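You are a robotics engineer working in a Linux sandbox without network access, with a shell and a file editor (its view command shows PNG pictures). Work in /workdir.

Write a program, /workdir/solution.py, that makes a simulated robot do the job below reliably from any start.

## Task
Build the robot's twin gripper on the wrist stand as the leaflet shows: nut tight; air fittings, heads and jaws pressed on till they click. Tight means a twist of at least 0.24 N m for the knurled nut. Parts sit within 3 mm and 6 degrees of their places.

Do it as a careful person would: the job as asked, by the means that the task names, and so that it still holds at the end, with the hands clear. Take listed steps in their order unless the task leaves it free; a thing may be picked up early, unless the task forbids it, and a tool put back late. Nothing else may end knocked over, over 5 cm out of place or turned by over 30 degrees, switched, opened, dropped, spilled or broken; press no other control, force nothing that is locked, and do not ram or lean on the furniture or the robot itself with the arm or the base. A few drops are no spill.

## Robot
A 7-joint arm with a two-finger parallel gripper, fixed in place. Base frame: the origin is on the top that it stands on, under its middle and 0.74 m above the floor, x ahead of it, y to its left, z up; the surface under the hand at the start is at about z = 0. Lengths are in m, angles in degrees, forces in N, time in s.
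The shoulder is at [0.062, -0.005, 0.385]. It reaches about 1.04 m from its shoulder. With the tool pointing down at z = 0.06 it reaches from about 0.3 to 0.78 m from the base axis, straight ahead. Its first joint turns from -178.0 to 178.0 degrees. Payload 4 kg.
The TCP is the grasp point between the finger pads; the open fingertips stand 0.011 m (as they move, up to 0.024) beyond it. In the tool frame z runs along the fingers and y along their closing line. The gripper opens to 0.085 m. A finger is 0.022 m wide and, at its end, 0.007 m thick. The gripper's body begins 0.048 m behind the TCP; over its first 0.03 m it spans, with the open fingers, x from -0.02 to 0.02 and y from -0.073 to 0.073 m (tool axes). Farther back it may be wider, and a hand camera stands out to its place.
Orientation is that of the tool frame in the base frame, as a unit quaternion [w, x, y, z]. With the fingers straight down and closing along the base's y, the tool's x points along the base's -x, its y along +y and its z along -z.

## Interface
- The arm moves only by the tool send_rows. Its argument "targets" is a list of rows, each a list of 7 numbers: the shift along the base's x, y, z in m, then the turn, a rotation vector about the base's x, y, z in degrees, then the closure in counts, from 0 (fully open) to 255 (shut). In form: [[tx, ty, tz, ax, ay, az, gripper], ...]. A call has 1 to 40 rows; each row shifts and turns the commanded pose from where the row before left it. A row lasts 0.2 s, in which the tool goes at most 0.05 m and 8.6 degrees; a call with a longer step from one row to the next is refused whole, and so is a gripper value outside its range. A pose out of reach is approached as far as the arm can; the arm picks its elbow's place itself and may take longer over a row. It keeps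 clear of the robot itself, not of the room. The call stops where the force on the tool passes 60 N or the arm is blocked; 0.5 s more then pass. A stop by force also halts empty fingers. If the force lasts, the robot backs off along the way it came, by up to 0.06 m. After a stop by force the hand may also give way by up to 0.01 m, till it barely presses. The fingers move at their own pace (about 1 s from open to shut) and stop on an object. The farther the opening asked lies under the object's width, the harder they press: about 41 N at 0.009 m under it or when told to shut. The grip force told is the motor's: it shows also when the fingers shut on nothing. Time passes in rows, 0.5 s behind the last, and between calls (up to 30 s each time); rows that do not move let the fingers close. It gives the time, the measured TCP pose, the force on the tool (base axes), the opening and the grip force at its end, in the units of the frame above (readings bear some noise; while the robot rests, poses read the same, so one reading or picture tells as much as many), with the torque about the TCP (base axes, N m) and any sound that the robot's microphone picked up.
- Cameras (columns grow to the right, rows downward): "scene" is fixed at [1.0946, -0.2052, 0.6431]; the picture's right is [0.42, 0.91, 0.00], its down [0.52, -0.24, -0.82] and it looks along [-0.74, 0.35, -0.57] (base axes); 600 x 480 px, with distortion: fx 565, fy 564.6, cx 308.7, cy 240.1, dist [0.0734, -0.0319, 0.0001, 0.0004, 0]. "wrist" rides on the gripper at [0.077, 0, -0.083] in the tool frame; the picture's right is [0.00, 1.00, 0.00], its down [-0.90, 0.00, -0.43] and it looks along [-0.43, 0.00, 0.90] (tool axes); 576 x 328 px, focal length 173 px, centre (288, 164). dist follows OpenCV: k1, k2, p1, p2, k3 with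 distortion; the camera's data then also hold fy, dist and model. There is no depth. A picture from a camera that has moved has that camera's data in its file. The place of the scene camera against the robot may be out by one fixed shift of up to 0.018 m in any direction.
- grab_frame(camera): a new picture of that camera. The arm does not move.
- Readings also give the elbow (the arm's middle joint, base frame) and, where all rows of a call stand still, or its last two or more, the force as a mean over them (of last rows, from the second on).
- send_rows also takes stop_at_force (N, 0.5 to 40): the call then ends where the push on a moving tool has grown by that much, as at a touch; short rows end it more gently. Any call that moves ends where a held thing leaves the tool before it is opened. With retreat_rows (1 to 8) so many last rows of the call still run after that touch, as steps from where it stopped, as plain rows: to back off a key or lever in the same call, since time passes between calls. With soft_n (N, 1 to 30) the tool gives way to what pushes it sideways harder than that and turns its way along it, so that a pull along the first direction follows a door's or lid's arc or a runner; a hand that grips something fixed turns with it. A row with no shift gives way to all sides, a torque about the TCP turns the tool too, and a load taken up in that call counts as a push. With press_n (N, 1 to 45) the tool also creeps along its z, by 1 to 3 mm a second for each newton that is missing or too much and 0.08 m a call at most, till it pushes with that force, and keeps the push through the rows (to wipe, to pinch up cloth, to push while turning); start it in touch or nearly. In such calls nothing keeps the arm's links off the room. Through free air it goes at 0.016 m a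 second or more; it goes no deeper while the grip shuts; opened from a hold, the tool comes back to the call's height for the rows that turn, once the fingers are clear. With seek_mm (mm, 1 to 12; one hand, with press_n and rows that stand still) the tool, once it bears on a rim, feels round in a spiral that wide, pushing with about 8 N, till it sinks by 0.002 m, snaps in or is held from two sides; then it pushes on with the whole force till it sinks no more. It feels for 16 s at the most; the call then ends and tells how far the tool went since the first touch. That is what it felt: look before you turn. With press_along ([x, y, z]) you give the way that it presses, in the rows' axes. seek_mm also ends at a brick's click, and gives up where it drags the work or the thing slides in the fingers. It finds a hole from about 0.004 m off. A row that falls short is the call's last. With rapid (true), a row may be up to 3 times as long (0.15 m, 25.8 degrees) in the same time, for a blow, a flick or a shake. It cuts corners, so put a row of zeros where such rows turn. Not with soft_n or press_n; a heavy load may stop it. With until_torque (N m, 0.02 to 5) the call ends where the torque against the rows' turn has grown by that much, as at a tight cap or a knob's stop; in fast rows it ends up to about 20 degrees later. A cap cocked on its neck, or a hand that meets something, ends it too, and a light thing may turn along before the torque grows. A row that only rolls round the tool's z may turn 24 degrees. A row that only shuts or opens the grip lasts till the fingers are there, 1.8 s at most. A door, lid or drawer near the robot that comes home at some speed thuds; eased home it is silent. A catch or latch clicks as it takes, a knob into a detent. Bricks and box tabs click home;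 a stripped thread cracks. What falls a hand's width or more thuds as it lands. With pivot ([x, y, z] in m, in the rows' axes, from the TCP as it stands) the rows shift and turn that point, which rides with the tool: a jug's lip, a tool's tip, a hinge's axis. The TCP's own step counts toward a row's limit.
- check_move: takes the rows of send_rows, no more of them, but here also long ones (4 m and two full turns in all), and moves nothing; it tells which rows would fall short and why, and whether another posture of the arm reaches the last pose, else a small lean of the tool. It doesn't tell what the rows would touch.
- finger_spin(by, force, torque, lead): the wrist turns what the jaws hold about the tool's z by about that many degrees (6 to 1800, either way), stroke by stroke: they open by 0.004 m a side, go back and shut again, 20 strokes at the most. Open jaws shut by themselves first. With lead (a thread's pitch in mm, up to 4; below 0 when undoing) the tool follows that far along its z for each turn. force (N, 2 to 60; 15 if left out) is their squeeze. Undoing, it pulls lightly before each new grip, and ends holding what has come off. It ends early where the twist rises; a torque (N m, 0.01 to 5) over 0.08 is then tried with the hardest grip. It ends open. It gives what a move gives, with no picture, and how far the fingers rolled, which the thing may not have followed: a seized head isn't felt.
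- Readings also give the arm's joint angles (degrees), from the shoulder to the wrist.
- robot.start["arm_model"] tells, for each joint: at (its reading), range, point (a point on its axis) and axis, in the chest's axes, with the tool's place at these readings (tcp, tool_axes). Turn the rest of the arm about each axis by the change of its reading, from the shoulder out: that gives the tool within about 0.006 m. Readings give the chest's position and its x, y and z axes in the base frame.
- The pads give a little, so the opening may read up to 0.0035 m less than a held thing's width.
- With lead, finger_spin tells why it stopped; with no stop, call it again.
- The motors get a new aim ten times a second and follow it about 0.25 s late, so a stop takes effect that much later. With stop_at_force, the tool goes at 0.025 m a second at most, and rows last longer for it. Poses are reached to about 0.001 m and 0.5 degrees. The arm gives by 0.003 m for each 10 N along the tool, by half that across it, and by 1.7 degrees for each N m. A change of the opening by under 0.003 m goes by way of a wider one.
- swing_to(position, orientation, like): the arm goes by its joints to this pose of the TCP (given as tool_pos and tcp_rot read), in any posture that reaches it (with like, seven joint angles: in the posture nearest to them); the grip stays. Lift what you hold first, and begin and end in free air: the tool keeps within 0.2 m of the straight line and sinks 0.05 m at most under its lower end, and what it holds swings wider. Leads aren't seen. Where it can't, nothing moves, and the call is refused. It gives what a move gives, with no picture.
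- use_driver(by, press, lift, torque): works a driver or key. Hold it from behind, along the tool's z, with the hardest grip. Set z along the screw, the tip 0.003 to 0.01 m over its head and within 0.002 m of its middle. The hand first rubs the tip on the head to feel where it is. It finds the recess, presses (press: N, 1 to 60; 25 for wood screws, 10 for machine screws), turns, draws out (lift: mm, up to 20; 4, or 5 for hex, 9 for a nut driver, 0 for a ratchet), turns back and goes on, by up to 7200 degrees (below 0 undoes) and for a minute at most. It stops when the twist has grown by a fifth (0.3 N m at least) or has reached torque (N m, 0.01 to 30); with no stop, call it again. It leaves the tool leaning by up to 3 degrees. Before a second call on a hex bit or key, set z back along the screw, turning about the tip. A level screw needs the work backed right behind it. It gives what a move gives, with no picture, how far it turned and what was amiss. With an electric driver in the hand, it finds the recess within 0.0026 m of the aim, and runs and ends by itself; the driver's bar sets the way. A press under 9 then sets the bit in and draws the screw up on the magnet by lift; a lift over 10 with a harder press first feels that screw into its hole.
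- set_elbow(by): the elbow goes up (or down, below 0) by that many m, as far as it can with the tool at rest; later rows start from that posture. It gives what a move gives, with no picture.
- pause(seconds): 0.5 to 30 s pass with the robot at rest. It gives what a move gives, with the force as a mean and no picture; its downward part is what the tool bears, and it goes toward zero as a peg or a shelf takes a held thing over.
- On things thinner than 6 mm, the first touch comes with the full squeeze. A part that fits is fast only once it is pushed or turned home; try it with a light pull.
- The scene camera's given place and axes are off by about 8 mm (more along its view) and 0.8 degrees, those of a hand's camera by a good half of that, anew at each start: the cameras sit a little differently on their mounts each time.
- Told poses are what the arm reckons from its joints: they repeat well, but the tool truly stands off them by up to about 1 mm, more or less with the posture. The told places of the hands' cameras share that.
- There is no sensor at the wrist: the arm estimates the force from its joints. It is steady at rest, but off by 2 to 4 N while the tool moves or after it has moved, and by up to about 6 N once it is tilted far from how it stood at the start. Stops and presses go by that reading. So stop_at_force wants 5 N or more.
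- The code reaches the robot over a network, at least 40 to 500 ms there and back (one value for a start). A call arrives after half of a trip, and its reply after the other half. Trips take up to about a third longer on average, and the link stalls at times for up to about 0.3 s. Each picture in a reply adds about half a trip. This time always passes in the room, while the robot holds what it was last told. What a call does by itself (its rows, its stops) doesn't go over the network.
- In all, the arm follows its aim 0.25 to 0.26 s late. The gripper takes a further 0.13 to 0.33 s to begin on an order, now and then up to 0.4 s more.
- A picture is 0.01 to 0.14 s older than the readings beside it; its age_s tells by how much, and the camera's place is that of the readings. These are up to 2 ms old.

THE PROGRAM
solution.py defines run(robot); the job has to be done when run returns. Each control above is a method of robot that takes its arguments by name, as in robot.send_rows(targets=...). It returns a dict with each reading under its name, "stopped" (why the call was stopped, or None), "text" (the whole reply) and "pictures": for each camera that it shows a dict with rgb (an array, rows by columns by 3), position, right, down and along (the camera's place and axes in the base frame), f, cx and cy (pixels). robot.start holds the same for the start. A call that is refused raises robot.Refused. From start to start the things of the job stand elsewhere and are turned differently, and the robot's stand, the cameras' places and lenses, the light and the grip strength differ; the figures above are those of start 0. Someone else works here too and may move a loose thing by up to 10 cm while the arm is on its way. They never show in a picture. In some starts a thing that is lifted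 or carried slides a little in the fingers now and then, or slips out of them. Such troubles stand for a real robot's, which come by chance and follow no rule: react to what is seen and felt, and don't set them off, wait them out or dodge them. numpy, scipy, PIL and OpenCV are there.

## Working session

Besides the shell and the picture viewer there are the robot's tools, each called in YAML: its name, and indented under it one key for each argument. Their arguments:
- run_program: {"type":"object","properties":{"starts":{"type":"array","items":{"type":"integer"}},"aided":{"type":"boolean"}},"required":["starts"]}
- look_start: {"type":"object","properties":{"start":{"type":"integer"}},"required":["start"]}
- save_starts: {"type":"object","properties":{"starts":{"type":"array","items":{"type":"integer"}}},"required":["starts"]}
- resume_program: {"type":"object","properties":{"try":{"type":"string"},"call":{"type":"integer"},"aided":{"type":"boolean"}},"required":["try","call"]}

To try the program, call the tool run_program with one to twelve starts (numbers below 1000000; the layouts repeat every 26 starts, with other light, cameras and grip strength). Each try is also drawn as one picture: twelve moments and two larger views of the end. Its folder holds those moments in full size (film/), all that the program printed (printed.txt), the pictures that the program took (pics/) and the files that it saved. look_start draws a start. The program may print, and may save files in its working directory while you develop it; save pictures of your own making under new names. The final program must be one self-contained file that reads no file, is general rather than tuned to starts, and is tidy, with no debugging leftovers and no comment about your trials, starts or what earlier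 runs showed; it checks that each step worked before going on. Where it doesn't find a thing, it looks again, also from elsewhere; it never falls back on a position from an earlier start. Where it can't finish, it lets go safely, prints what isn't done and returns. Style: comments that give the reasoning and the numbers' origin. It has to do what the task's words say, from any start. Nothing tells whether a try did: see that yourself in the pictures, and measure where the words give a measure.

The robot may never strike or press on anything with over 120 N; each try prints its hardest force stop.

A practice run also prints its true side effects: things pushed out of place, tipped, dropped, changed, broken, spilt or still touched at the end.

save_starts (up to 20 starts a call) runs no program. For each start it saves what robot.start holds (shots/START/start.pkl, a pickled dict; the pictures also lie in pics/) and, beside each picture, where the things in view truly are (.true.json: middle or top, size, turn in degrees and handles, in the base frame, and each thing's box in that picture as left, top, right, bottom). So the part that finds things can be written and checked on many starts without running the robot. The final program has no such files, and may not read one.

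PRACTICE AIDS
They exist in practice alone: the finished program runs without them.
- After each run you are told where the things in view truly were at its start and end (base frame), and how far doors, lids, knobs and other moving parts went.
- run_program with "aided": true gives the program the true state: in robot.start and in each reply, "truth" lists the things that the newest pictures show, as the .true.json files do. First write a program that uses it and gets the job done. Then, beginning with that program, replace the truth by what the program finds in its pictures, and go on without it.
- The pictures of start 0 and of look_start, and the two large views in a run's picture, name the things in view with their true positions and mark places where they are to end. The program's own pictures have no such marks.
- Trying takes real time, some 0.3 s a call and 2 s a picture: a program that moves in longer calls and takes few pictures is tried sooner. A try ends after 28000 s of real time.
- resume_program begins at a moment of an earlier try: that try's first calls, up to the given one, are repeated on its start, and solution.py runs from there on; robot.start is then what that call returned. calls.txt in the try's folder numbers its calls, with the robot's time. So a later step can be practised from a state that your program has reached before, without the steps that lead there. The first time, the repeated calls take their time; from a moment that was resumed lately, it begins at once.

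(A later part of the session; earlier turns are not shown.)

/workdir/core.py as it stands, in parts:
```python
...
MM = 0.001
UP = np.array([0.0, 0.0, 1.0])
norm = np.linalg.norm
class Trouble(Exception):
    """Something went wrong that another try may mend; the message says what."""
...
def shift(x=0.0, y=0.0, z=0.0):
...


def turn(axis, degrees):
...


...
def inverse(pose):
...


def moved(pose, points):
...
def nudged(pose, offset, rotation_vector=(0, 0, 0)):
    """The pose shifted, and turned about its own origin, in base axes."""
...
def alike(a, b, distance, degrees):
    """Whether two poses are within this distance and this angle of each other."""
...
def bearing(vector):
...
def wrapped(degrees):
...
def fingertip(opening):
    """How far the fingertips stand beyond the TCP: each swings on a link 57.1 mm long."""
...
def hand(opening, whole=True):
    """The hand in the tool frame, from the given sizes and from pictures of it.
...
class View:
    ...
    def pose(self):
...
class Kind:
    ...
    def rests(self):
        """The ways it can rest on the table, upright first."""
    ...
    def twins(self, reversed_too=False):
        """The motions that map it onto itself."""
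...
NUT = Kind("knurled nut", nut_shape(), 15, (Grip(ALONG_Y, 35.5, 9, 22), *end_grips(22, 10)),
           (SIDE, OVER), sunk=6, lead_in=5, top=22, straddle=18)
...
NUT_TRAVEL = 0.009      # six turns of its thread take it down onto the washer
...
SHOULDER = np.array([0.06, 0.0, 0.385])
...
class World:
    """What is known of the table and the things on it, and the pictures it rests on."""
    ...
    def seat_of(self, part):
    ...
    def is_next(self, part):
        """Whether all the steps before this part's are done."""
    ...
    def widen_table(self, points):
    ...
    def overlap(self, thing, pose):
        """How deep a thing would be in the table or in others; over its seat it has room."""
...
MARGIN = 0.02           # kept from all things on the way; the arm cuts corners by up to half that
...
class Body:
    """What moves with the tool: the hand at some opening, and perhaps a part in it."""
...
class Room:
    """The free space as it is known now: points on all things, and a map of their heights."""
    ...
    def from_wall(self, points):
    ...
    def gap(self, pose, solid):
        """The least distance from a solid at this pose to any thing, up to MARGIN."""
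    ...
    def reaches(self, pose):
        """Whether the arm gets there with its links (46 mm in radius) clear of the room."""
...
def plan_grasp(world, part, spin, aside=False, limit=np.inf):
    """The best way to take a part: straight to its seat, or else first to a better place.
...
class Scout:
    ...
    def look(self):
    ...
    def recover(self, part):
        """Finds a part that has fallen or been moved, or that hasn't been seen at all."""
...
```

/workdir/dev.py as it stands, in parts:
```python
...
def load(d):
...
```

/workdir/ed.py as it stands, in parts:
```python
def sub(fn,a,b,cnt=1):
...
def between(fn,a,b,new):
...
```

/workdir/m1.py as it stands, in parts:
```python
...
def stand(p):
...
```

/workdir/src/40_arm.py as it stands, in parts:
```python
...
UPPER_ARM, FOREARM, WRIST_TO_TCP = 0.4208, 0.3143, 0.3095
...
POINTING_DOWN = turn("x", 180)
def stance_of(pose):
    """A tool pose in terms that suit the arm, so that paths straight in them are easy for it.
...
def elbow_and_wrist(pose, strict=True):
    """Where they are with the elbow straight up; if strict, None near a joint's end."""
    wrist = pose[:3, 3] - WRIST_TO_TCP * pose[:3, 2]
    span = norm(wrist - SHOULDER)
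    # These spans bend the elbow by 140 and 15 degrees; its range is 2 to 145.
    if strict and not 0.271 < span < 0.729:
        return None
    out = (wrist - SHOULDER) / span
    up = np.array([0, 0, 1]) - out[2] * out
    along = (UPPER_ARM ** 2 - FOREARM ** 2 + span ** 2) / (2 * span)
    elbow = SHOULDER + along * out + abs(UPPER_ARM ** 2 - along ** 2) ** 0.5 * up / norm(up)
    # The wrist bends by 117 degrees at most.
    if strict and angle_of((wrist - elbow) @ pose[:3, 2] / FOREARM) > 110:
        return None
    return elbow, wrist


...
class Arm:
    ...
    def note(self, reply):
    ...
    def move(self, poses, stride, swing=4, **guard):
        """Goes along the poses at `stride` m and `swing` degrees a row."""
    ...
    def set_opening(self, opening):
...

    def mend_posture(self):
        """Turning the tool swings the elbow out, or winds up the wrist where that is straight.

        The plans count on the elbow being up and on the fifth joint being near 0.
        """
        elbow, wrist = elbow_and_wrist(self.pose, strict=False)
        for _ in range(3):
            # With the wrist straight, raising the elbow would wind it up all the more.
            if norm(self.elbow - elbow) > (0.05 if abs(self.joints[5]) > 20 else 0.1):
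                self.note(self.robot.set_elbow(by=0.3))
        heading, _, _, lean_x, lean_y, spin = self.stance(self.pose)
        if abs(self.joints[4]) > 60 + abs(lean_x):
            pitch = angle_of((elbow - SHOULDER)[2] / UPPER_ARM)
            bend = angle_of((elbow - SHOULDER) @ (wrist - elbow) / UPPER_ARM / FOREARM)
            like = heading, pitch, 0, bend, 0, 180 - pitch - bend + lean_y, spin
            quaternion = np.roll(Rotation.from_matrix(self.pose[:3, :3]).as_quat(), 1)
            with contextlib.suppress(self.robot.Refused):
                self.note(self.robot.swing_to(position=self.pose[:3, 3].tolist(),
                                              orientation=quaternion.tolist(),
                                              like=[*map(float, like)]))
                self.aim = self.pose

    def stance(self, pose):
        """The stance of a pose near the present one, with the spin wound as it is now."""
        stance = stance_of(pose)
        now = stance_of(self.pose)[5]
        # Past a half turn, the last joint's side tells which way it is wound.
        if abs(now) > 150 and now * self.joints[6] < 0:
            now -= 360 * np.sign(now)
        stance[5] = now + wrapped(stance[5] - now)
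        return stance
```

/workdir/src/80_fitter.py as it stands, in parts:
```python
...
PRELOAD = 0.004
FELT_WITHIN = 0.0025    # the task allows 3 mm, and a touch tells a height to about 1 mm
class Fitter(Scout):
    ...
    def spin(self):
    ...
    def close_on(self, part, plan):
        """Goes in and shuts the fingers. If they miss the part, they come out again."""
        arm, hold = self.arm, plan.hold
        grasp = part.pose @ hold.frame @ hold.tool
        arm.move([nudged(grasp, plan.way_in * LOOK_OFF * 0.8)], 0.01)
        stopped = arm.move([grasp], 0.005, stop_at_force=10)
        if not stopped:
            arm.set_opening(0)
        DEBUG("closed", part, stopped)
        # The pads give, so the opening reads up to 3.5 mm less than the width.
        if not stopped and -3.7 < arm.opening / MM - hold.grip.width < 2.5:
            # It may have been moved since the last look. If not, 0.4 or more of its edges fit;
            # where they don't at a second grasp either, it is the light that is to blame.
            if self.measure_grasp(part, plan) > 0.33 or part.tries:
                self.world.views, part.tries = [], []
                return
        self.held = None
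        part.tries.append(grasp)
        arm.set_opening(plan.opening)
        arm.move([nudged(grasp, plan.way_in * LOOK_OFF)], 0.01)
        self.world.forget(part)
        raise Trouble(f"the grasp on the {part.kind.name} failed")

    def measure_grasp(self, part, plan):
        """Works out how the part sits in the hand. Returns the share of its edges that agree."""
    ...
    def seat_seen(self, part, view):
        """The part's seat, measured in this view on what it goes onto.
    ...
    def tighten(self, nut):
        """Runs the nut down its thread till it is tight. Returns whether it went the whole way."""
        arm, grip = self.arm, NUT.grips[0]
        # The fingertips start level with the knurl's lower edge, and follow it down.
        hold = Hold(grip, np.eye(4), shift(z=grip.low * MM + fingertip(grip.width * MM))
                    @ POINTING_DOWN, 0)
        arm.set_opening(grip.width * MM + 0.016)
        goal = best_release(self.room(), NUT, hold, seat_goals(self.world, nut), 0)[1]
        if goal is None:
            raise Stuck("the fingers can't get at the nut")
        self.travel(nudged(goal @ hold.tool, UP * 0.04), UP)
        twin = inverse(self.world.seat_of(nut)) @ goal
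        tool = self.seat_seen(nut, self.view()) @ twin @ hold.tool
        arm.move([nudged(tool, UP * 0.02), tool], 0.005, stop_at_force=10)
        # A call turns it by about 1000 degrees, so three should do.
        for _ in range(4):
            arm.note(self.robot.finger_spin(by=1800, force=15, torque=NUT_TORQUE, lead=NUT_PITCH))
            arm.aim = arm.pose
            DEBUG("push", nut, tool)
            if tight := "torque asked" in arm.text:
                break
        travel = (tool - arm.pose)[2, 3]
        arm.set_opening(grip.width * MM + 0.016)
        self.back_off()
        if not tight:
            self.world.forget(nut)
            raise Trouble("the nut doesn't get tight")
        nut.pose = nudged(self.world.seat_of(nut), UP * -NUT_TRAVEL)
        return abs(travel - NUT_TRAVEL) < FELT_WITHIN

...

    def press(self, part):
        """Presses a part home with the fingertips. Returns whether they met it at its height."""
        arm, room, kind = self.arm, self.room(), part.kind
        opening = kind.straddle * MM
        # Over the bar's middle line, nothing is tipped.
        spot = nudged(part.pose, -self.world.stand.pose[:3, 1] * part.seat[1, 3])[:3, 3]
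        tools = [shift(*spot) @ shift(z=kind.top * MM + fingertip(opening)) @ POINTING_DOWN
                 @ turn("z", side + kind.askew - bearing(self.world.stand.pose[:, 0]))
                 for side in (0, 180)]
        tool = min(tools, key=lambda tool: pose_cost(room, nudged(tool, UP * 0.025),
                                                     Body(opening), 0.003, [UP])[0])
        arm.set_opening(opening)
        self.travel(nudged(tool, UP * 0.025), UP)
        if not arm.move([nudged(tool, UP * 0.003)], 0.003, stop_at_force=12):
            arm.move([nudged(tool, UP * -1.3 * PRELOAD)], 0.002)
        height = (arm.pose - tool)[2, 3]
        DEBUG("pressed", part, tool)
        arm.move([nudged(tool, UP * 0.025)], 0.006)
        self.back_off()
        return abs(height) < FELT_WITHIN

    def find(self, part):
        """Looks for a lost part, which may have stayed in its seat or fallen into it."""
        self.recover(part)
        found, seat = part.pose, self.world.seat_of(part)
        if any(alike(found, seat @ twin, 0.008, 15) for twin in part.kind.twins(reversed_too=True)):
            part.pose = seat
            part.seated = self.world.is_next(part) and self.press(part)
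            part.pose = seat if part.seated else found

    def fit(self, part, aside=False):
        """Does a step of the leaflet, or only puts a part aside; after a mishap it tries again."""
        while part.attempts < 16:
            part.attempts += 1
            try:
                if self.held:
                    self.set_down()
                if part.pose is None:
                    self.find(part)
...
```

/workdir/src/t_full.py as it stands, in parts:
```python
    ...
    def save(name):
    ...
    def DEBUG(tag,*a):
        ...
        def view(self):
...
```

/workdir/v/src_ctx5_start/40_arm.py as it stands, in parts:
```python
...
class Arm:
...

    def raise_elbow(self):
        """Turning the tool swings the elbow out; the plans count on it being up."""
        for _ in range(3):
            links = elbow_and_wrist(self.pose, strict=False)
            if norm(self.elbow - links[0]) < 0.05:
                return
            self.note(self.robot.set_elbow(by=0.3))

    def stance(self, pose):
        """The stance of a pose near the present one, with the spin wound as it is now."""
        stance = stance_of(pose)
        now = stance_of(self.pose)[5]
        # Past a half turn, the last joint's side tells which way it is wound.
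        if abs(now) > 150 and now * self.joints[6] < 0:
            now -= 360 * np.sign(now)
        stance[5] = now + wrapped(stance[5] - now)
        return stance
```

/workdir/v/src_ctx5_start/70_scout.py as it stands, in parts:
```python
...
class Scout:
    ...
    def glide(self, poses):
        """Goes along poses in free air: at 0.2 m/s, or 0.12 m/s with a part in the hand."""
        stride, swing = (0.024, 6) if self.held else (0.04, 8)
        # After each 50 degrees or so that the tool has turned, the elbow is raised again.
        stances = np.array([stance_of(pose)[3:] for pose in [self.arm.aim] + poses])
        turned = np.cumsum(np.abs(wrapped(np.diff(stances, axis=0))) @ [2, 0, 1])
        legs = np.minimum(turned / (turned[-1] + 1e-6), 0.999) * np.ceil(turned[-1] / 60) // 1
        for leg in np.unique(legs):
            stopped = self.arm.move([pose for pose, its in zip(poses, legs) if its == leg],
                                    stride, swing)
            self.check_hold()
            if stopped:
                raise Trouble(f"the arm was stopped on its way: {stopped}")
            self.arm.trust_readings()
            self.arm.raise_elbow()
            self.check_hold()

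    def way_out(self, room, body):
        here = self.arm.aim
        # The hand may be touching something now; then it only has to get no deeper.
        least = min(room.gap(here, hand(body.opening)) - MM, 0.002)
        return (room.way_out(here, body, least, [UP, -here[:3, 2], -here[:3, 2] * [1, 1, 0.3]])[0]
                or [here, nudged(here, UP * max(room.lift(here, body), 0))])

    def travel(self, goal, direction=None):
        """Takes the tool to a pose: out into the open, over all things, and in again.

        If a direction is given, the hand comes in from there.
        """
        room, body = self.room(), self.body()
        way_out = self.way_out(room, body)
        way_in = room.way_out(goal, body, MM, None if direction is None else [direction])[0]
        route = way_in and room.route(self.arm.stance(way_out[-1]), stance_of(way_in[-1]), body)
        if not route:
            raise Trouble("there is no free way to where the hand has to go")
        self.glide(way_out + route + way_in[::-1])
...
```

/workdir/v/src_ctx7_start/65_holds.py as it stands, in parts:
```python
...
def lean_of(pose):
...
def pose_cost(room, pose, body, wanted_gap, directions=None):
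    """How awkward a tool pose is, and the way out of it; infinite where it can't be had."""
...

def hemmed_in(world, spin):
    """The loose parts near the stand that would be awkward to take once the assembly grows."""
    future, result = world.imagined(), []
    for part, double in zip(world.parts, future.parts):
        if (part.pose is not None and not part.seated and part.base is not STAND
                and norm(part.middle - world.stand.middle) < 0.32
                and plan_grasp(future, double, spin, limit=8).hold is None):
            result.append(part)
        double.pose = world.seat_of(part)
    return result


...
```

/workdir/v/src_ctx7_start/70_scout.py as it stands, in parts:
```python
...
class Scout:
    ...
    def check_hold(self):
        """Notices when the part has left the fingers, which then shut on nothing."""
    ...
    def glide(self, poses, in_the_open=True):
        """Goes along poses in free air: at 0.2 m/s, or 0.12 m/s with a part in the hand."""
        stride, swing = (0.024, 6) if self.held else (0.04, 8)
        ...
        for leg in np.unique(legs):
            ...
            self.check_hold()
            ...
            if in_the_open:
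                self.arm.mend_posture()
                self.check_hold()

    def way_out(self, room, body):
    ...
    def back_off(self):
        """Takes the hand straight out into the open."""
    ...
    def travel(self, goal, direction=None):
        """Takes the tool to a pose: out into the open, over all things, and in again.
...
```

```bash
cd /workdir && export OMP_NUM_THREADS=1 && ./build.sh src/t_full.py && cat > t16.py <<'E'
from dev import *
def world_of(L):
    for pat in ('024','021','020'):
        for d in sorted(glob.glob(f'runs/{pat}_start*')):
            if int(d.split('start')[1])%26==L and os.path.exists(d+'/world.pkl'):
                w=pickle.load(open(d+'/world.pkl','rb'))
                W=World(); W.camera.mount=w['mount']; W.wall=w['wall']; W.widen_table(w['table'])
                for t,p in zip(W.things[:4],w['poses']): t.pose=p
                return W
import os
if __name__=='__main__':
  np.set_printoptions(precision=0,suppress=True,linewidth=200)
  for L in range(26):
    W=world_of(L); r=[norm(W.seat_of(p)[:2,3]-SHOULDER[:2])*1000 for p in W.parts]
    print(L,np.array(r)[[4,5,6,7,8]],'rel yaw',round(wrapped(bearing(W.stand.pose[:,0])-bearing(W.stand.pose[:3,3]-SHOULDER))))
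E
python t16.py; python summ.py 024 | cut -c1-900
```

```text
0 [436. 339. 540. 375. 499.] rel yaw -26
1 [504. 409. 605. 445. 565.] rel yaw -29
2 [343. 276. 430. 299. 394.] rel yaw -46
3 [374. 275. 479. 312. 437.] rel yaw 25
4 [411. 318. 512. 353. 472.] rel yaw -30
5 [419. 334. 515. 365. 477.] rel yaw -36
6 [411. 318. 513. 353. 473.] rel yaw -29
7 [380. 302. 472. 330. 435.] rel yaw -40
8 [419. 334. 515. 365. 477.] rel yaw -36
9 [528. 638. 421. 595. 462.] rel yaw 164
10 [531. 637. 429. 595. 468.] rel yaw 157
11 [349. 263. 447. 295. 408.] rel yaw -34
12 [442. 330. 555. 374. 511.] rel yaw -6
13 [380. 302. 471. 330. 435.] rel yaw -40
14 [457. 570. 344. 526. 388.] rel yaw -180
15 [419. 333. 515. 365. 476.] rel yaw -36
16 [530. 639. 423. 596. 464.] rel yaw -163
17 [410. 301. 521. 343. 478.] rel yaw -12
18 [273. 205. 364. 227. 327.] rel yaw -43
19 [437. 340. 540. 377. 500.] rel yaw -27
20 [530. 639. 423. 596. 464.] rel yaw -163
21 [328. 249. 423. 277. 385.] rel yaw -38
22 [360. 252. 471. 294. 428.] rel yaw -14
23 [471. 362. 582. 405. 538.] rel yaw 14
24 [436. 339. 540. 376. 499.] rel yaw -27
25 [531. 637. 429. 595. 468.] rel yaw 157
024_start168 | [245 734s] DROP orange head; rec v62 #0 None; rec v67 #1 [803, -86, 0] up1.0  e[0.2, -1.2, -0.5]; held v78 black jaw SLID [1.4, -0.0, -1.5] 0.46/0.58 e[-1.2, 0.2, -0.4]; [349 960s] pressed black jaw 0.1; [395 1049s] pressed white jaw 0.2; [403 1065s] POP white jaw; [408 1077s] pressed white jaw -0.3; [419 1098s] pressed white jaw -0.1
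024_start169 | [273 687s] pressed black jaw 0.1; [316 762s] pressed white jaw 0.2; [324 775s] POP white jaw; [329 786s] pressed white jaw -0.1; [337 801s] pressed white jaw 0.2
024_start170 | [239 617s] pressed black jaw -0.0; [282 689s] pressed white jaw -0.1; [291 704s] POP white jaw; [296 715s] pressed white jaw -0.0; [304 732s] pressed white jaw -0.1
024_start171 | [121 252s] DROP thick washer; rec v31 #0 [492, 129, 0] up1.0  e[-0.2, -0.9, 0.1]; [157 309s] grasp on the knurled nut failed.; rec v40 #0 [280, 158, 0] up1.0  e[-0.1, 0.3, 0.1]; [202 560s] pressed knurled nut -0.7; [228 600s] DROP air fitting; rec v54 #0 [403, -20, 0] up1.0  e[-0.7, -0.1, -0.4]; [359 814s] pressed black jaw 0.2; [389 857s] DROP white jaw; rec v87 #0 [644, 419, 0] up1.0  e[-0.8, 0.2, 0.0]; [434 932s] pressed white jaw 0.2; [442 945s] POP white jaw; [447 955s] pressed white jaw -0.2; [455 970s] pressed white jaw -0.4
024_start172 | [257 699s] pressed black jaw 0.3; [304 781s] pressed white jaw 0.2; [312 794s] POP white jaw; [317 806s] pressed white jaw 0.1; [325 822s] pressed white jaw -0.1
024_start173 | seat v26 carrier bar [0.2, 0.3, -0.3, -0.3] 0.53; grasped v33 knurled nut sh0.72 e[1.0, -2.3, 0.1]; held v34 knurled nut  [0.6, 0.4, -0.7] 0.72/0.74 e[0.1, -2.4, 0.3]; [156 511s] pressed knurled nut -0.1; held v38 air fitting  [-0.3, 0.1, -0.9] 0.63/0.66 e[0.2, -2.2, -0.2]; [172 540s] POP air fitting; [178 549s] pressed air fitting -0.4; [225 627s] DROP orange head; rec v53 #0 [152, -784, 0] up1.0  e[-0.1, -0.6, -0.5]; [246 662s] orange gripper head isn't where it was seen.; rec v61 #0 None; rec v66 #1 [182, -706, 0] up1.0  e[0.4, -1.2, -0.5]; [345 850s] pressed black jaw 0.5; [390 926s] pressed white jaw 0.6; [398 939s] POP white jaw; [403 950s] pressed white jaw 0.3; [411 965s] pressed white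 jaw 0.4
024_start174 | held v14 thin dowel SLID [7.0, -0.0, 0.6] 0.44/0.93 e[-0.1, -1.1, 0.1]; held v15 thin dowel SLID [7.1, 0.1, -0.4] 0.45/0.87 e[0.4, -0.8, 0.4]; [271 724s] pressed black jaw -0.2; [279 741s] pressed black jaw -0.5; rec v63 #0 [272, -132, 117] up1.0 TILT e[-0.5, -0.7, -0.7]; [292 773s] PRINT Trying again: there is no free way to where the hand h; [301 789s] POP black jaw; held v66 black jaw SLID [28.3, -1.2, -0.2] 0.31/0.87 e[0.1, -0.1, -1.1]; held v67 black jaw SLID [28.1, -0.2, -4.7] 0.28/0.55 e[-10.6, -1.0, 0.4]; held v68 black jaw SLID [28.7, -5.3, 4.6] 0.31/0.79 e[-3.2, -0.4, -2.1]; seat v68 black jaw [-1.1, 0.1, -0.0, -0.0] 0.35; [314 808s] hard black jaw; [318 814s] PRINT Trying again: there is no free way to where the hand h; [320 815s] PRINT Trying again: there is no free way to where the hand h; [322 817s] PRINT Trying again: there is no free way to where the hand h
024_start175 | [176 550s] hard air fitting; [204 600s] hard blue head; [300 783s] pressed black jaw 0.4; [349 873s] pressed white jaw 0.5; [357 887s] POP white jaw; [362 899s] pressed white jaw 0.3; [370 916s] pressed white jaw 0.3
024_start176 | [137 277s] hard carrier bar; grasped v30 thick washer sh0.07 e[0.1, 0.6, 0.1]; [173 338s] grasp on the thick washer failed.; rec v34 #0 [404, 171, 0] up1.0  e[-0.3, 0.6, 0.1]; [205 400s] grasp on the thick washer failed.; rec v39 #0 [370, 228, 0] up1.0  e[-0.5, 0.8, 0.1]; [289 709s] DROP air fitting; rec v58 #0 [592, 208, 8] up0.0  e[-0.1, 0.0, 0.2]; [339 793s] hard air fitting; [357 825s] POP air fitting; [363 837s] pressed air fitting -0.4; [392 885s] DROP orange head; rec v78 #0 [346, 211, 0] up1.0  e[0.1, 0.2, -0.5]; [438 967s] DROP black jaw; [450 988s] POP black jaw; rec v92 #0 None; rec v95 #1 [557, 298, 24] up-0.36 TILT e[0.3, -0.2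, -0.0]; [482 1062s] FAIL Traceback (most recent call last):
024_start177 | [243 670s] hard black jaw; [269 713s] pressed black jaw -0.0; [311 783s] pressed white jaw -0.0; [319 797s] POP white jaw; [324 808s] pressed white jaw -0.1; [332 824s] pressed white jaw -0.1
024_start178 | [347 846s] pressed white jaw 0.2; [356 862s] POP white jaw; [361 872s] pressed white jaw 0.1; [369 888s] pressed white jaw 0.2
024_start179 | [86 175s] pressed thin dowel -0.3; rec v49 #0 [297, 160, 0] up1.0  e[-0.1, 0.6, -0.5]; [314 761s] pressed black jaw 0.2; held v68 white jaw  [-0.0, 0.0, -0.1] 0.98/0.98 e[-1.3, 1.7, 0.1]; [369 846s] pressed white jaw 0.6; [378 860s] POP white jaw; [383 870s] pressed white jaw 0.2; [393 889s] pressed white jaw 0.2
thick dowel          grasp share min 0.61 med 0.77 err 0.9 | held min 0.57 err 0.6 | seat 0.74 | height min 0.62 med 0.72
thin dowel           grasp share min 0.61 med 0.69 err 1.0 | held min 0.44 err 0.9 | seat 0.78 | height min 0.66 med 0.75
black vee jaw        grasp share min 0.46 med 0.78 err 0.7 | held min 0.28 err 0.8 | seat 0.35 | height min 0.18 med 0.83
white vee jaw        grasp share min 0.64 med 0.86 err 0.7 | held min 0.65 err 0.8 | seat 0.63 | height min 0.80 med 0.95
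carrier bar          grasp share min 0.65 med 0.80 err 0.5 | held min 0.66 err 0.7 | seat 0.53 | height min 0.73 med 0.85
thick washer         grasp share min 0.07 med 0.82 err 0.7 | held min 0.66 err 0.4 | seat 0.72 | height min 0.77 med 0.81
knurled nut          grasp share min 0.47 med 0.81 err 0.7 | held min 0.72 err 0.7 | seat 0.75 | height min 0.82 med 0.86
air fitting          grasp share min 0.58 med 0.69 err 0.7 | held min 0.63 err 0.6 | seat 0.64 | height min 0.71 med 0.82
blue gripper head    grasp share min 0.53 med 0.72 err 0.7 | held min 0.59 err 0.9 | seat 0.63 | height min 0.71 med 0.80
orange gripper head  grasp share min 0.58 med 0.69 err 0.7 | held min 0.57 err 0.9 | seat 0.74 | height min 0.70 med 0.82
```

```bash
cd /workdir && export OMP_NUM_THREADS=1 && cp -r src v/src_ctx8_start && python - <<'E'
from ed import *
# --- wrist
between('40_arm.py','    def mend_posture(self):','    def stance(self, pose):','''    def raise_elbow(self):
        """Turning the tool swings the elbow out, but the plans count on it being up."""
        elbow = elbow_and_wrist(self.pose, strict=False)[0]
        for _ in range(3):
            # With the wrist straight, raising the elbow would only wind the wrist up.
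            if norm(self.elbow - elbow) > (0.05 if abs(self.joints[5]) > 20 else 0.1):
                self.note(self.robot.set_elbow(by=0.3))

    def is_wound_up(self):
        """Whether the fifth joint nears its end, as it does if the wrist bends the wrong way."""
        return abs(self.joints[4]) > (100 if self.joints[5] < 0 else 150)

    def wrist_flip(self):
        """The joint angles with the wrist bent the other way, and the tool's poses on the way."""
        def wrist_to_tool(joints):
            return (turn("z", -joints[4]) @ turn("y", -joints[5]) @ turn("z", -joints[6])
                    @ shift(z=WRIST_TO_TCP))

        now = np.array(self.joints)
        flipped = now * [1, 1, 1, 1, 1, -1, 1] - np.sign(now) * [0, 0, 0, 0, 180, 0, 180]
        return flipped, [self.pose @ inverse(wrist_to_tool(now)) @ wrist_to_tool(joints)
                         for joints in np.linspace(now, flipped, 25)]

    def change_posture(self, joints):
        quaternion = np.roll(Rotation.from_matrix(self.pose[:3, :3]).as_quat(), 1)
        with contextlib.suppress(self.robot.Refused):
            self.note(self.robot.swing_to(position=self.pose[:3, 3].tolist(),
                                          orientation=quaternion.tolist(), like=joints.tolist()))
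            self.aim = self.pose

''')
sub('40_arm.py','''    # These spans bend the elbow by 140 and 15 degrees; its range is 2 to 145.
    if strict and not 0.271 < span < 0.729:''','''    # These spans bend the elbow by 142 and 15 degrees; its range is 2 to 145.
    if strict and not 0.261 < span < 0.729:''')
sub('70_scout.py','''                self.arm.mend_posture()
                self.check_hold()
''','''                self.arm.raise_elbow()
                if self.arm.is_wound_up() and self.world.wall is not None:
                    self.unwind_wrist()
                self.check_hold()

    def unwind_wrist(self):
        """Flips the wrist over, if the wide swing that this takes has room here or higher up."""
        arm, room, body, here = self.arm, self.room(), self.body(), self.arm.aim
        for _ in range(3):
            joints, swing = arm.wrist_flip()
            lift = max(room.lift(pose, body) for pose in swing)
            higher = nudged(arm.aim, UP * (lift + MARGIN))
            if lift <= 0 or not room.reaches(higher):
                break
            arm.move([higher], 0.024)
        if lift <= 0 and all(room.from_wall(moved(pose, body.cloud)).min() > MARGIN
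                             for pose in swing):
            arm.change_posture(joints)
        if not alike(arm.aim, here, 0.003, 2):
            arm.move([here], 0.024)
''')
sub('70_scout.py','''        self.arm.mend_posture()
        for heading''','''        self.arm.raise_elbow()
        for heading''')
# --- press
between('80_fitter.py','    def press(self, part):','    def find(self, part):','''    def press(self, part):
        """Presses a part home with the fingertips. Returns whether they met it at its height."""
        arm, tool = self.arm, plan_press(self.world, part, self.spin())
        if tool is None:
            raise Trouble(f"the fingertips can't get at the {part.kind.name}")
        arm.set_opening(part.kind.straddle * MM)
        self.travel(nudged(tool, UP * 0.025), UP)
        if not arm.move([nudged(tool, UP * 0.003)], 0.003, stop_at_force=12):
            arm.move([nudged(tool, UP * -1.3 * PRELOAD)], 0.002)
        height = (arm.pose - tool)[2, 3]
        DEBUG("pressed", part, tool)
        arm.move([nudged(tool, UP * 0.025)], 0.006)
        self.back_off()
        return abs(height) < FELT_WITHIN

''')
sub('65_holds.py','def hemmed_in(','''def plan_press(world, part, spin):
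    """The tool pose in which the fingertips bear on a seated part's top; None if there is none."""
    kind, room, stand = part.kind, Room(world), world.stand.pose
    body, best = Body(kind.straddle * MM), (np.inf, None)
    # Over the bar's middle line, nothing is tipped.
    spot = nudged(part.pose, UP * kind.top * MM - stand[:3, 1] * part.seat[1, 3])[:3, 3]
    # Close to the robot the tool has to lean; then it is the fingertips' lower corners that bear.
    for lean, side in itertools.product((0, 8, -8, 16, -16, 24, -24),
                                        range(0, 360, min(kind.period, 180))):
        tool = (shift(*spot) @ turn("z", bearing(stand[:, 0]) + kind.askew + side)
                @ turn("y", lean) @ shift(-0.011 * np.sign(lean), 0, fingertip(body.opening))
                @ POINTING_DOWN)
        cost = abs(lean) / 4 + abs(stance_of(tool)[5] - spin) / 400
        if cost < best[0]:
            cost += pose_cost(room, nudged(tool, UP * 0.003), body, 0.002, [UP])[0]
            best = min(best, (cost, tool), key=lambda option: option[0])
    return best[1]


def hemmed_in(''')
E
./build.sh src/t_full.py; cat > t17.py <<'E'
from t16 import *
for L in range(26):
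    W=world_of(L); out=[]
    def desc(p):
        t=plan_press(W,p,0)
        return '--' if t is None else f'{lean_of(t):.0f}/{Room(W).gap(nudged(t,UP*.003),hand(p.kind.straddle*MM))*1000:.1f}'
    for p in W.parts:
        p.pose=W.seat_of(p) if p.kind is not NUT else nudged(W.seat_of(p),-UP*NUT_TRAVEL); p.seated=True
        out.append(desc(p))
    print(L,' '.join(out),'| end',' '.join(desc(p) for p in W.parts[5:]))
E
time python t17.py
```

```text
0 0/3.0 0/3.0 0/3.0 0/3.0 0/3.0 0/2.9 0/2.9 0/3.0 0/3.0 0/3.0 0/3.0 0/3.0 0/3.0 | end 0/2.9 0/2.9 0/1.1 0/1.1 0/3.0 0/3.0 0/3.0 0/3.0
1 0/3.0 0/3.0 0/3.0 0/3.0 0/3.0 0/2.9 0/2.9 0/3.0 0/3.0 0/3.0 0/3.0 0/3.0 0/3.0 | end 0/2.9 0/2.9 0/1.1 0/1.1 0/3.0 0/3.0 0/3.0 0/3.0
2 0/3.0 0/3.0 0/3.0 0/3.0 0/3.0 0/2.9 0/2.9 0/3.0 0/3.0 0/3.0 0/3.0 0/3.0 0/3.0 | end 0/2.9 0/2.9 0/1.1 0/1.1 0/3.0 0/3.0 0/3.0 0/3.0
3 0/3.0 0/3.0 0/3.0 0/3.0 0/3.0 0/2.9 0/2.9 0/3.0 0/3.0 0/3.0 0/3.0 0/3.0 0/3.0 | end 0/2.9 0/2.9 0/1.1 0/1.1 0/3.0 0/3.0 0/3.0 0/3.0
4 0/3.0 0/3.0 0/3.0 0/3.0 0/3.0 0/2.9 0/2.9 0/3.0 0/3.0 0/3.0 0/3.0 0/3.0 0/3.0 | end 0/2.9 0/2.9 0/1.1 0/1.1 0/3.0 0/3.0 0/3.0 0/3.0
5 0/3.0 0/3.0 0/3.0 0/3.0 0/3.0 0/2.9 0/2.9 0/3.0 0/3.0 0/3.0 0/3.0 0/3.0 0/3.0 | end 0/2.9 0/2.9 0/1.1 0/1.1 0/3.0 0/3.0 0/3.0 0/3.0
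6 0/3.0 0/3.0 0/3.0 0/3.0 0/3.0 0/2.9 0/2.9 0/3.0 0/3.0 0/3.0 0/3.0 0/3.0 0/3.0 | end 0/2.9 0/2.9 0/1.1 0/1.1 0/3.0 0/3.0 0/3.0 0/3.0
7 0/3.0 0/3.0 0/3.0 0/3.0 0/3.0 0/2.9 0/2.9 0/3.0 0/3.0 0/3.0 0/3.0 0/3.0 0/3.0 | end 0/2.9 0/2.9 0/1.1 0/1.1 0/3.0 0/3.0 0/3.0 0/3.0
8 0/3.0 0/3.0 0/3.0 0/3.0 0/3.0 0/2.9 0/2.9 0/3.0 0/3.0 0/3.0 0/3.0 0/3.0 0/3.0 | end 0/2.9 0/2.9 0/1.1 0/1.1 0/3.0 0/3.0 0/3.0 0/3.0
9 0/3.0 0/3.0 0/3.0 0/3.0 0/3.0 0/2.9 0/2.9 0/3.0 0/3.0 0/3.0 0/3.0 0/3.0 0/3.0 | end 0/2.9 0/2.9 0/1.1 0/1.1 0/3.0 0/3.0 0/3.0 0/3.0
10 0/3.0 0/3.0 0/3.0 0/3.0 0/3.0 0/2.9 0/2.9 0/3.0 0/3.0 0/3.0 0/3.0 0/3.0 0/3.0 | end 0/2.9 0/2.9 0/1.1 0/1.1 0/3.0 0/3.0 0/3.0 0/3.0
11 0/3.0 0/3.0 0/3.0 0/3.0 0/3.0 0/2.9 0/2.9 0/3.0 0/3.0 0/3.0 0/3.0 0/3.0 0/3.0 | end 0/2.9 0/2.9 0/1.1 0/1.1 0/3.0 0/3.0 0/3.0 0/3.0
12 0/3.0 0/3.0 0/3.0 0/3.0 0/3.0 0/2.9 0/2.9 0/3.0 0/3.0 0/3.0 0/3.0 0/3.0 0/3.0 | end 0/2.9 0/2.9 0/1.1 0/1.1 0/3.0 0/3.0 0/3.0 0/3.0
13 0/3.0 0/3.0 0/3.0 0/3.0 0/3.0 0/2.9 0/2.9 0/3.0 0/3.0 0/3.0 0/3.0 0/3.0 0/3.0 | end 0/2.9 0/2.9 0/1.1 0/1.1 0/3.0 0/3.0 0/3.0 0/3.0
14 0/3.0 0/3.0 0/3.0 0/3.0 0/3.0 0/2.9 0/2.9 0/3.0 0/3.0 0/3.0 0/3.0 0/3.0 0/3.0 | end 0/2.9 0/2.9 0/1.1 0/1.1 0/3.0 0/3.0 0/3.0 0/3.0
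15 0/3.0 0/3.0 0/3.0 0/3.0 0/3.0 0/2.9 0/2.9 0/3.0 0/3.0 0/3.0 0/3.0 0/3.0 0/3.0 | end 0/2.9 0/2.9 0/1.1 0/1.1 0/3.0 0/3.0 0/3.0 0/3.0
16 0/3.0 0/3.0 0/3.0 0/3.0 0/3.0 0/2.9 0/2.9 0/3.0 0/3.0 0/3.0 0/3.0 0/3.0 0/3.0 | end 0/2.9 0/2.9 0/1.1 0/1.1 0/3.0 0/3.0 0/3.0 0/3.0
17 0/3.0 0/3.0 0/3.0 0/3.0 0/3.0 0/2.9 0/2.9 0/3.0 0/3.0 0/3.0 0/3.0 0/3.0 0/3.0 | end 0/2.9 0/2.9 0/1.1 0/1.1 0/3.0 0/3.0 0/3.0 0/3.0
18 8/2.7 0/3.0 0/3.0 0/3.0 0/3.0 16/2.4 0/2.9 8/1.5 0/3.0 8/2.7 8/2.7 0/3.0 0/3.0 | end 16/1.2 0/2.9 8/1.5 0/1.1 8/2.7 8/2.7 0/3.0 0/3.0
19 0/3.0 0/3.0 0/3.0 0/3.0 0/3.0 0/2.9 0/2.9 0/3.0 0/3.0 0/3.0 0/3.0 0/3.0 0/3.0 | end 0/2.9 0/2.9 0/1.1 0/1.1 0/3.0 0/3.0 0/3.0 0/3.0
20 0/3.0 0/3.0 0/3.0 0/3.0 0/3.0 0/2.9 0/2.9 0/3.0 0/3.0 0/3.0 0/3.0 0/3.0 0/3.0 | end 0/2.9 0/2.9 0/1.1 0/1.1 0/3.0 0/3.0 0/3.0 0/3.0
21 0/3.0 0/3.0 0/3.0 0/3.0 0/3.0 8/2.6 0/2.9 0/3.0 0/3.0 0/3.0 0/3.0 0/3.0 0/3.0 | end 8/2.6 0/2.9 0/1.1 0/1.1 0/3.0 0/3.0 0/3.0 0/3.0
22 0/3.0 0/3.0 0/3.0 0/3.0 0/3.0 8/2.6 0/2.9 0/3.0 0/3.0 0/3.0 0/3.0 0/3.0 0/3.0 | end 8/2.6 0/2.9 0/1.1 0/1.1 0/3.0 0/3.0 0/3.0 0/3.0
23 0/3.0 0/3.0 0/3.0 0/3.0 0/3.0 0/2.9 0/2.9 0/3.0 0/3.0 0/3.0 0/3.0 0/3.0 0/3.0 | end 0/2.9 0/2.9 0/1.1 0/1.1 0/3.0 0/3.0 0/3.0 0/3.0
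24 0/3.0 0/3.0 0/3.0 0/3.0 0/3.0 0/2.9 0/2.9 0/3.0 0/3.0 0/3.0 0/3.0 0/3.0 0/3.0 | end 0/2.9 0/2.9 0/1.1 0/1.1 0/3.0 0/3.0 0/3.0 0/3.0
25 0/3.0 0/3.0 0/3.0 0/3.0 0/3.0 0/2.9 0/2.9 0/3.0 0/3.0 0/3.0 0/3.0 0/3.0 0/3.0 | end 0/2.9 0/2.9 0/1.1 0/1.1 0/3.0 0/3.0 0/3.0 0/3.0
real	0m20.247s
user	0m19.960s
sys	0m0.158s
```

```bash
cd /workdir && for d in runs/021* runs/024*; do awk '/STEP knurled/{f=1} /STEP air/{f=0} f' $d/log.txt | grep -E "push|pressed|height" | sed -E 's/aim.*//; s/\[[0-9]+ [0-9]+s\] //' | tr '\n' ' ' | tr -s ' ' | cut -c1-260; echo; done; cat runs/024_start176/log.txt | tail -30 | cut -c1-250
```

```text
push [-0.1 0.1 8.7] push [ 0.3 -0.4 0.7] push [ 0.3 -0.4 -4. ] push [-0.3 0.1 -7.1] push [-0.3 -0.7 -9.1] height v42 [ 0.2 0.1 -1.5] 0.85 err (array([ 0.1, -0.2, 0. ]), 0) 

push [-0. 0.7 8.7] push [ 0.6 -0.8 1.1] push [ 0.1 -1.1 -4.7] push [ 0.2 -0.8 -7.6] push [ 0.4 -1.3 -10.4] height v33 [ 0.4 -0. 0. ] 0.86 err (array([-0. , 0.4, 0. ]), 0) 

push [0.2 0.2 8.7] push [ 0.7 -0.3 1. ] push [ 0.2 0.5 -4.3] push [ 0.8 0.7 -6.4] push [ 0.8 1.6 -8.8] height v48 [-0.3 -0.4 -0.7] 0.86 err (array([-0. , 0.1, 0. ]), 0) 

push [ 0.4 -0.3 8.7] push [-0.3 0.6 0.2] push [-0.3 -0. -4.1] push [-0.2 0.6 -6.4] push [-0.2 0.3 -8.6] height v31 [-0.2 0.3 -0.5] 0.85 err (array([-0.1, -0. , 0. ]), 0) 

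push [0.3 0.3 9.4] push [-0.4 -0.4 0.9] push [-0.5 -0.2 -3.7] push [-0.4 -0.4 -7. ] push [-0.9 0.1 -9.9] height v34 [-0.1 -0.5 0.2] 0.81 err (array([0.2, 0.3, 0. ]), 0) 

push [ 0.1 -0.2 9. ] push [ 1. -0.1 1.1] push [ 1. 0.2 -3.9] push [ 0.4 -0.3 -6.6] push [ 0.7 0.2 -7.6] height v29 [-0.3 -0. -0.8] 0.76 err (array([-0.1, 0.1, 0. ]), 0) 

push [0.5 0.5 9.2] push [ 0.4 -0.7 -0.1] push [ 0. -0.2 -2.7] push [ 0. -0.3 -4.1] push [-0.5 -0.9 -6.2] pressed [ 1.1 -0. -0.5] 

push [-0.3 -0.6 8.9] push [0.5 0.2 1.1] push [ 0.8 -0.2 -3.9] push [ 0.6 0.2 -7.2] push [ 0.7 -0.1 -9.7] height v31 [-0.5 -0.6 0.2] 0.81 err (array([-0.4, 0.2, 0. ]), 0) 

push [0.2 0. 9. ] push [ 0.5 -0.3 0.3] push [ 1. -0.2 -4.2] push [ 0.1 -0.1 -6.1] push [ 0.3 -0.4 -7.9] height v31 [ 0.3 -0. -0.3] 0.92 err (array([ 0.1, -0.1, 0. ]), 0) 

push [-0.1 -0.1 9.3] push [0.5 0. 0.7] push [-0.2 -0.3 -3.5] push [-0.1 -0.1 -5.3] push [-0. -0.8 -7.8] height v33 [ 0.4 -0.4 0.8] 0.89 err (array([-0.2, -0.2, 0. ]), 0) 

push [-0.2 0.1 8.9] push [0.1 0.6 0.7] push [ 0.3 0.8 -2.9] push [ 0.2 0.9 -5.7] push [-0. 0.9 -7.1] height v28 [-0.5 0.1 1.5] 0.88 err (array([-0.1, 0.3, 0. ]), 0) 

push [0.1 0.1 8.9] push [ 1. -0.9 0.4] push [ 1.1 -0.6 -3.7] push [ 0.2 -0.2 -6.9] push [ 0.6 -0.3 -8.7] height v41 [-0.1 -0.1 -1. ] 0.84 err (array([-0.4, 0.4, 0. ]), 0) 

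push [ 0. -0.2 9.2] push [ 0.3 -0.7 0.8] push [-0.8 -0.9 -4.1] push [ 0.1 -0.9 -6.8] push [ 0.3 -0.2 -9. ] height v40 [ 0.5 -0. -1.1] 0.86 err (array([-0., -0., 0.]), 0) 

push [0.4 0.1 8.5] push [0. 0.2 1.1] push [ 0.7 -0.6 -3.1] push [ 0.6 -0.3 -6.1] push [ 0.9 -0.9 -7.7] height v33 [ 0.1 -0.3 -0.5] 0.82 err (array([-0.5, 0.5, 0. ]), 0) 

push [ 0.2 -0.4 8.9] push [-0.2 0.3 0.5] push [-0.1 0.1 -3.6] push [ 0. 0.3 -6.5] push [-0.2 0.9 -9.1] height v28 [ 0.2 -0.5 0.4] 0.9 err (array([ 0.3, -0.5, 0. ]), 0) 

push [ 0.1 -0.1 9.5] push [0.4 0.8 1.1] push [ 0.3 0.4 -2.9] push [-0.2 0.3 -5. ] push [ 0.2 -0.6 -6.5] pressed [-0. -0. -0.7] 

push [-0.1 -0.2 8.9] push [0.3 0.1 1.1] push [-0.3 0.3 -4.3] push [-0.6 0.3 -6.2] push [-0.2 0.7 -7.9] height v34 [-0.5 -0.6 0.4] 0.9 err (array([-0.2, 0. , 0. ]), 0) 

push [-0. -0.1 9.1] push [-0.4 -1.1 1. ] push [ 0. -0.1 -2.5] push [-0.1 -0.5 -4.1] push [ 0.1 -0.7 -5.6] pressed [ 0.3 -0. -0.1] 

push [-0.4 0.3 8.1] push [-0.1 -0.5 0.9] push [-0.4 0.8 -3.5] push [-0.1 1. -5.6] push [-0.1 0.8 -7.2] height v35 [-0.3 -0.1 0.3] 0.85 err (array([-0.3, -0.9, 0. ]), 0) 

push [-0.4 0.4 9.1] push [-0.1 -0.3 0.5] push [-1. -1. -5.3] push [-0.9 -0.5 -8.2] push [ -0.7 -0.6 -10.6] height v31 [-0.3 -0.6 0.1] 0.86 err (array([1. , 0.2, 0. ]), 0) 

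push [ 0.4 -0.3 9.2] push [0.2 0.1 0.8] push [-0.5 -0.1 -4.3] push [-0.7 0.2 -6.8] push [-0.9 -0.5 -9.8] height v48 [-0.3 -0.3 0.3] 0.87 err (array([-0.2, -0.1, 0. ]), 0) 

push [0. 0.1 9.2] push [-0.7 1.2 0.6] push [-0.4 1. -3.9] push [ 0. 0.7 -6.8] push [ 0.3 1.1 -7.8] height v34 [-0.3 0.2 0.7] 0.84 err (array([ 0.6, -0.2, 0. ]), 0) 

push [ 0.2 -0. 8.7] push [-0.3 0.2 0.4] push [-0.5 0.6 -4.1] push [-1. -0.2 -6.4] push [-1. 0.5 -7.5] height v34 [-0.4 0. 0.4] 0.89 err (array([-0.1, -0.2, 0. ]), 0) 

push [0.1 0.5 8.8] push [ 0.7 -0.3 0.6] push [ 0.4 -0.7 -3.9] push [ 0.4 -0.5 -6.4] push [ 1.1 0.5 -9.2] height v37 [-0.3 -0.6 0.4] 0.92 err (array([-0.4, 0.9, 0. ]), 0) 

[425 947s] push [-0.1  0.2  2.8] aim [0. 0. 3.] F [-0.9  0.5 -4.3]  42.0
[426 949s]   * send_rows {} None snap
[426 949s] push [-0.6  0.8 -0.6] aim [ 0.  0. -4.] F [-4.7 -0.2  5.4] snap 42.0
[429 952s] height v82 [ 0.3  0.3 -0.1] 0.8 err (array([-1.1,  0.2, -0.5]), -0.0)
[429 952s] STEP black vee jaw cpu 125
[433 958s] confirm v83 black vee jaw [653.  377.5   0.1] moved [0.3 0.  0. ] err (array([ 0.3, -0.4,  0. ]), 0.4) cost 1.1 lean 5 spin 24 seat True w28 off0 pitch 0
[436 964s] closed 28.0 None F [-0.3  1.  -1.7]
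[437 964s] grasped v84 [ 0.2  0.9 -0.8] 0.53 err (array([-0.2, -0.2, -0.2]), 0.4)
[438 967s]   * send_rows {} stopped in row 13: the held thing left the tool; the commanded pose is now the measured one None
[439 969s] PRINT Trying again: the black vee jaw slipped out of the fingers.
[450 988s]   * swing_to {'position': [0.4947, 0.3558, 0.1179], 'orientation': [0.421845211206021, 0.0, 0.906667314132372, -0.0009996332019100024], 'like': [60.94899533210089, 55.17203929642469, 0.0, 113.40897551122288, 0.0, -12.70959252125169, 119.05
[464 1027s] recovered v92 black vee jaw 0 None cpu 148
[482 1062s] recovered v95 black vee jaw 1 (array([556.7, 297.5,  23.9]), 'up', [0.04, 0.93, -0.36], 'flat', np.False_, 'err', (array([ 0.3, -0.2, -0. ]), -1.7)) cpu 160
[482 1062s] FAIL Traceback (most recent call last):
  File "solution.py", line 2464, in run
    else: s.survey(); s.assemble()
                      ~~~~~~~~~~^^
  File "solution.py", line 2351, in assemble
    self.fit(part)
    ~~~~~~~~^^^^^^
  File "solution.py", line 2303, in fit
    self.take(part, aside)
    ~~~~~~~~~^^^^^^^^^^^^^
  File "solution.py", line 2006, in take
    self.make_room(part, aside)
    ~~~~~~~~~~~~~~^^^^^^^^^^^^^
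  File "solution.py", line 2023, in make_room
    raise Stuck(f"there is no way to grasp the {part.kind.name} where it is")
<run_path>.Stuck: there is no way to grasp the black vee jaw where it is
```

```bash
cd /workdir && ls runs/024_start175 | head -30; cat runs/024_start175/printed.txt | tail; grep -n finger_spin runs/024_start175/calls.txt; grep -rn "torque" runs/008*/printed.txt | head -5 | cut -c1-900
```

```text
calls.txt
ck_100.pkl
ck_116.pkl
ck_143.pkl
ck_160.pkl
ck_187.pkl
ck_214.pkl
ck_257.pkl
ck_274.pkl
ck_302.pkl
ck_325.pkl
ck_36.pkl
ck_52.pkl
ck_67.pkl
film
film.png
log.pkl
log.txt
pics
printed.txt
solution.py
world.pkl
calls 375 t 923 cpu 57 seated 13 catches 8 unheard 0
137:137 363.5 s finger_spin
138:138 425.4 s finger_spin
139:139 481.8 s finger_spin
runs/008_start39/printed.txt:65:wrist_torque: [0.02, 0.11, 0.01]
runs/008_start39/printed.txt:76:  spin: p=[0.35, 0.2449, 0.1144] F=[0.9, 0.0, -1.5] w=0.0541 ff=0.1 ['fingers rolled: 373.0', 'strokes: 5', 'stopped: the twist at the wrist rose to the torque asked for']
runs/008_start39/printed.txt:83:wrist_torque: [0.0, 0.05, -0.1]
runs/008_start39/printed.txt:92:stopped: the twist at the wrist rose to the torque asked for
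runs/008_start65/printed.txt:65:wrist_torque: [-0.05, -0.11, 0.09]
```

```bash
cd /workdir && export OMP_NUM_THREADS=1 && python - <<'E'
from ed import *
between('80_fitter.py','    def find(self, part):','    def fit(self, part','''    def find(self, part):
        """Looks for a lost part, which may have stayed in its seat or fallen into it."""
        self.recover(part)
        found, seat = part.pose, self.world.seat_of(part)
        if part.kind is NUT and found[2, 3] < seat[2, 3]:
            # It may be anywhere along its thread.
            seat = nudged(seat, UP * max(found[2, 3] - seat[2, 3], -NUT_TRAVEL))
        if self.world.is_next(part) and any(alike(found, seat @ twin, 0.008, 15)
                                            for twin in part.kind.twins(reversed_too=True)):
            # It is taken again only if a push doesn't bring it home, for it may be fast.
            part.pose, part.seated = seat, True
            if not self.press(part):
                part.pose, part.seated = found, False

''')
sub('80_fitter.py','''        twin = inverse(self.world.seat_of(nut)) @ goal
        tool = self.seat_seen(nut, self.view()) @ twin @ hold.tool
''','''        seat = self.world.seat_of(nut)
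        start = self.seat_seen(nut, self.view()) @ inverse(seat) @ goal @ hold.tool
        tool = nudged(start, UP * (nut.pose - seat)[2, 3])
''')
sub('80_fitter.py','''        travel = (tool - arm.pose)[2, 3]
''','''        travel = (start - arm.pose)[2, 3]
''')
sub('80_fitter.py','''        nut.pose = nudged(self.world.seat_of(nut), UP * -NUT_TRAVEL)''','''        nut.pose = nudged(seat, UP * -NUT_TRAVEL)''')
sub('80_fitter.py','''            # It may have been moved since the last look. If not, 0.4 or more of its edges fit;
            # where they don't at a second grasp either, it is the light that is to blame.
            if self.measure_grasp(part, plan) > 0.33 or part.tries:
''','''            # A long part that was moved since the last look may be held all the same. Then under
            # 0.4 of its edges fit; if they don't at a second grasp either, the light is to blame.
            share = self.measure_grasp(part, plan)
            if share > 0.33 or part.kind.shape.radius < 0.04 or part.tries:
''')
E
./build.sh src/t_full.py; cat > t18.py <<'E'
# stress test of the planner with dropped parts near the stand
from t16 import *
import sys,collections
rng=np.random.default_rng(int(sys.argv[1])); N=int(sys.argv[2]); res=[]
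t0=time.time()
while len(res)<N:
    L=rng.integers(26); W=world_of(L); i=rng.choice([0,1,3,4,5,6,7,8,9,10,11,12])
    for p in W.parts[:i]:
        p.pose=W.seat_of(p) if p.kind is not NUT else nudged(W.seat_of(p),-UP*NUT_TRAVEL); p.seated=p.done=True
    p=W.parts[i]; rests=p.kind.rests(); k=rng.integers(len(rests))
    xy=rng.uniform([-.2,-.13],[.2,.13]); pose=W.stand.pose@shift(*xy)@turn('z',rng.uniform(0,360))@rests[k]
    seat=p.seat; p.seat=None
    if W.overlap(p,pose)>0.0002:
        pose=nudged(pose,UP*.010)
        m=moved(inverse(W.stand.pose),moved(pose,p.kind.shape.middle))
        if abs(m[0])>.063 or abs(m[1])>.053 or W.overlap(p,pose)>0.0002: continue
    p.seat=seat; p.pose=pose
    if Room(W,p).gap(pose,p.kind.shape)<-0.001: continue
    t=time.time(); plan=plan_grasp(W,p,0)
    res.append((L,i,k,xy,pose,plan.cost if plan.hold else np.inf,time.time()-t))
pickle.dump(res,open(f'/tmp/stress{sys.argv[1]}.pkl','wb'))
print(time.time()-t0,np.mean([np.isinf(r[5]) for r in res]),max(r[6] for r in res))
E
(python t18.py 1 200 & python t18.py 2 200 & wait)
```

```text
Still running in the background as job /tmp/bash_jobs.1000/6075bab7c9e9 (pid 10913).
```

```bash
cd /workdir && cat /tmp/bash_jobs.1000/6075bab7c9e9/stdout /tmp/bash_jobs.1000/6075bab7c9e9/stderr; python -c "import matplotlib" ; python - <<'E'
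import pickle,numpy as np
from PIL import Image,ImageDraw
R=pickle.load(open('/tmp/stress1.pkl','rb'))+pickle.load(open('/tmp/stress2.pkl','rb'))
im=Image.new('RGB',(1000,680),'white');D=ImageDraw.Draw(im)
f=lambda x,y:(500+x*2400,340-y*2400)
D.rectangle([f(-.065,.055),f(.065,-.055)],outline='black');D.rectangle([f(-.127,.022),f(.127,-.022)],outline='gray')
for L,i,k,xy,pose,c,t in R:
    u=f(*xy); D.text(u,f'{i}.{k}',fill='red' if np.isinf(c) else 'orange' if c>20 else 'green')
im.save('/tmp/a.png')
for i in range(13):
    r=[x for x in R if x[1]==i]
    if r: print(i,len(r),sum(np.isinf(x[5]) for x in r),round(np.mean([x[6] for x in r]),1),round(max(x[6] for x in r),1))
E
```

```text
1030.022707939148 0.08 167.4165825843811
1244.9012393951416 0.085 172.23720502853394
0 35 1 1.8 12.5
1 37 1 3.8 94.2
3 32 0 3.2 21.5
4 25 1 2.4 27.8
5 27 2 11.0 167.4
6 39 2 9.2 172.2
7 31 7 2.7 23.0
8 25 8 4.3 25.9
9 37 4 8.0 65.7
10 39 6 9.9 55.4
11 42 1 6.2 59.2
12 31 0 3.7 12.8Traceback (most recent call last):
  File "<string>", line 1, in <module>
    import matplotlib
ModuleNotFoundError: No module named 'matplotlib'
```

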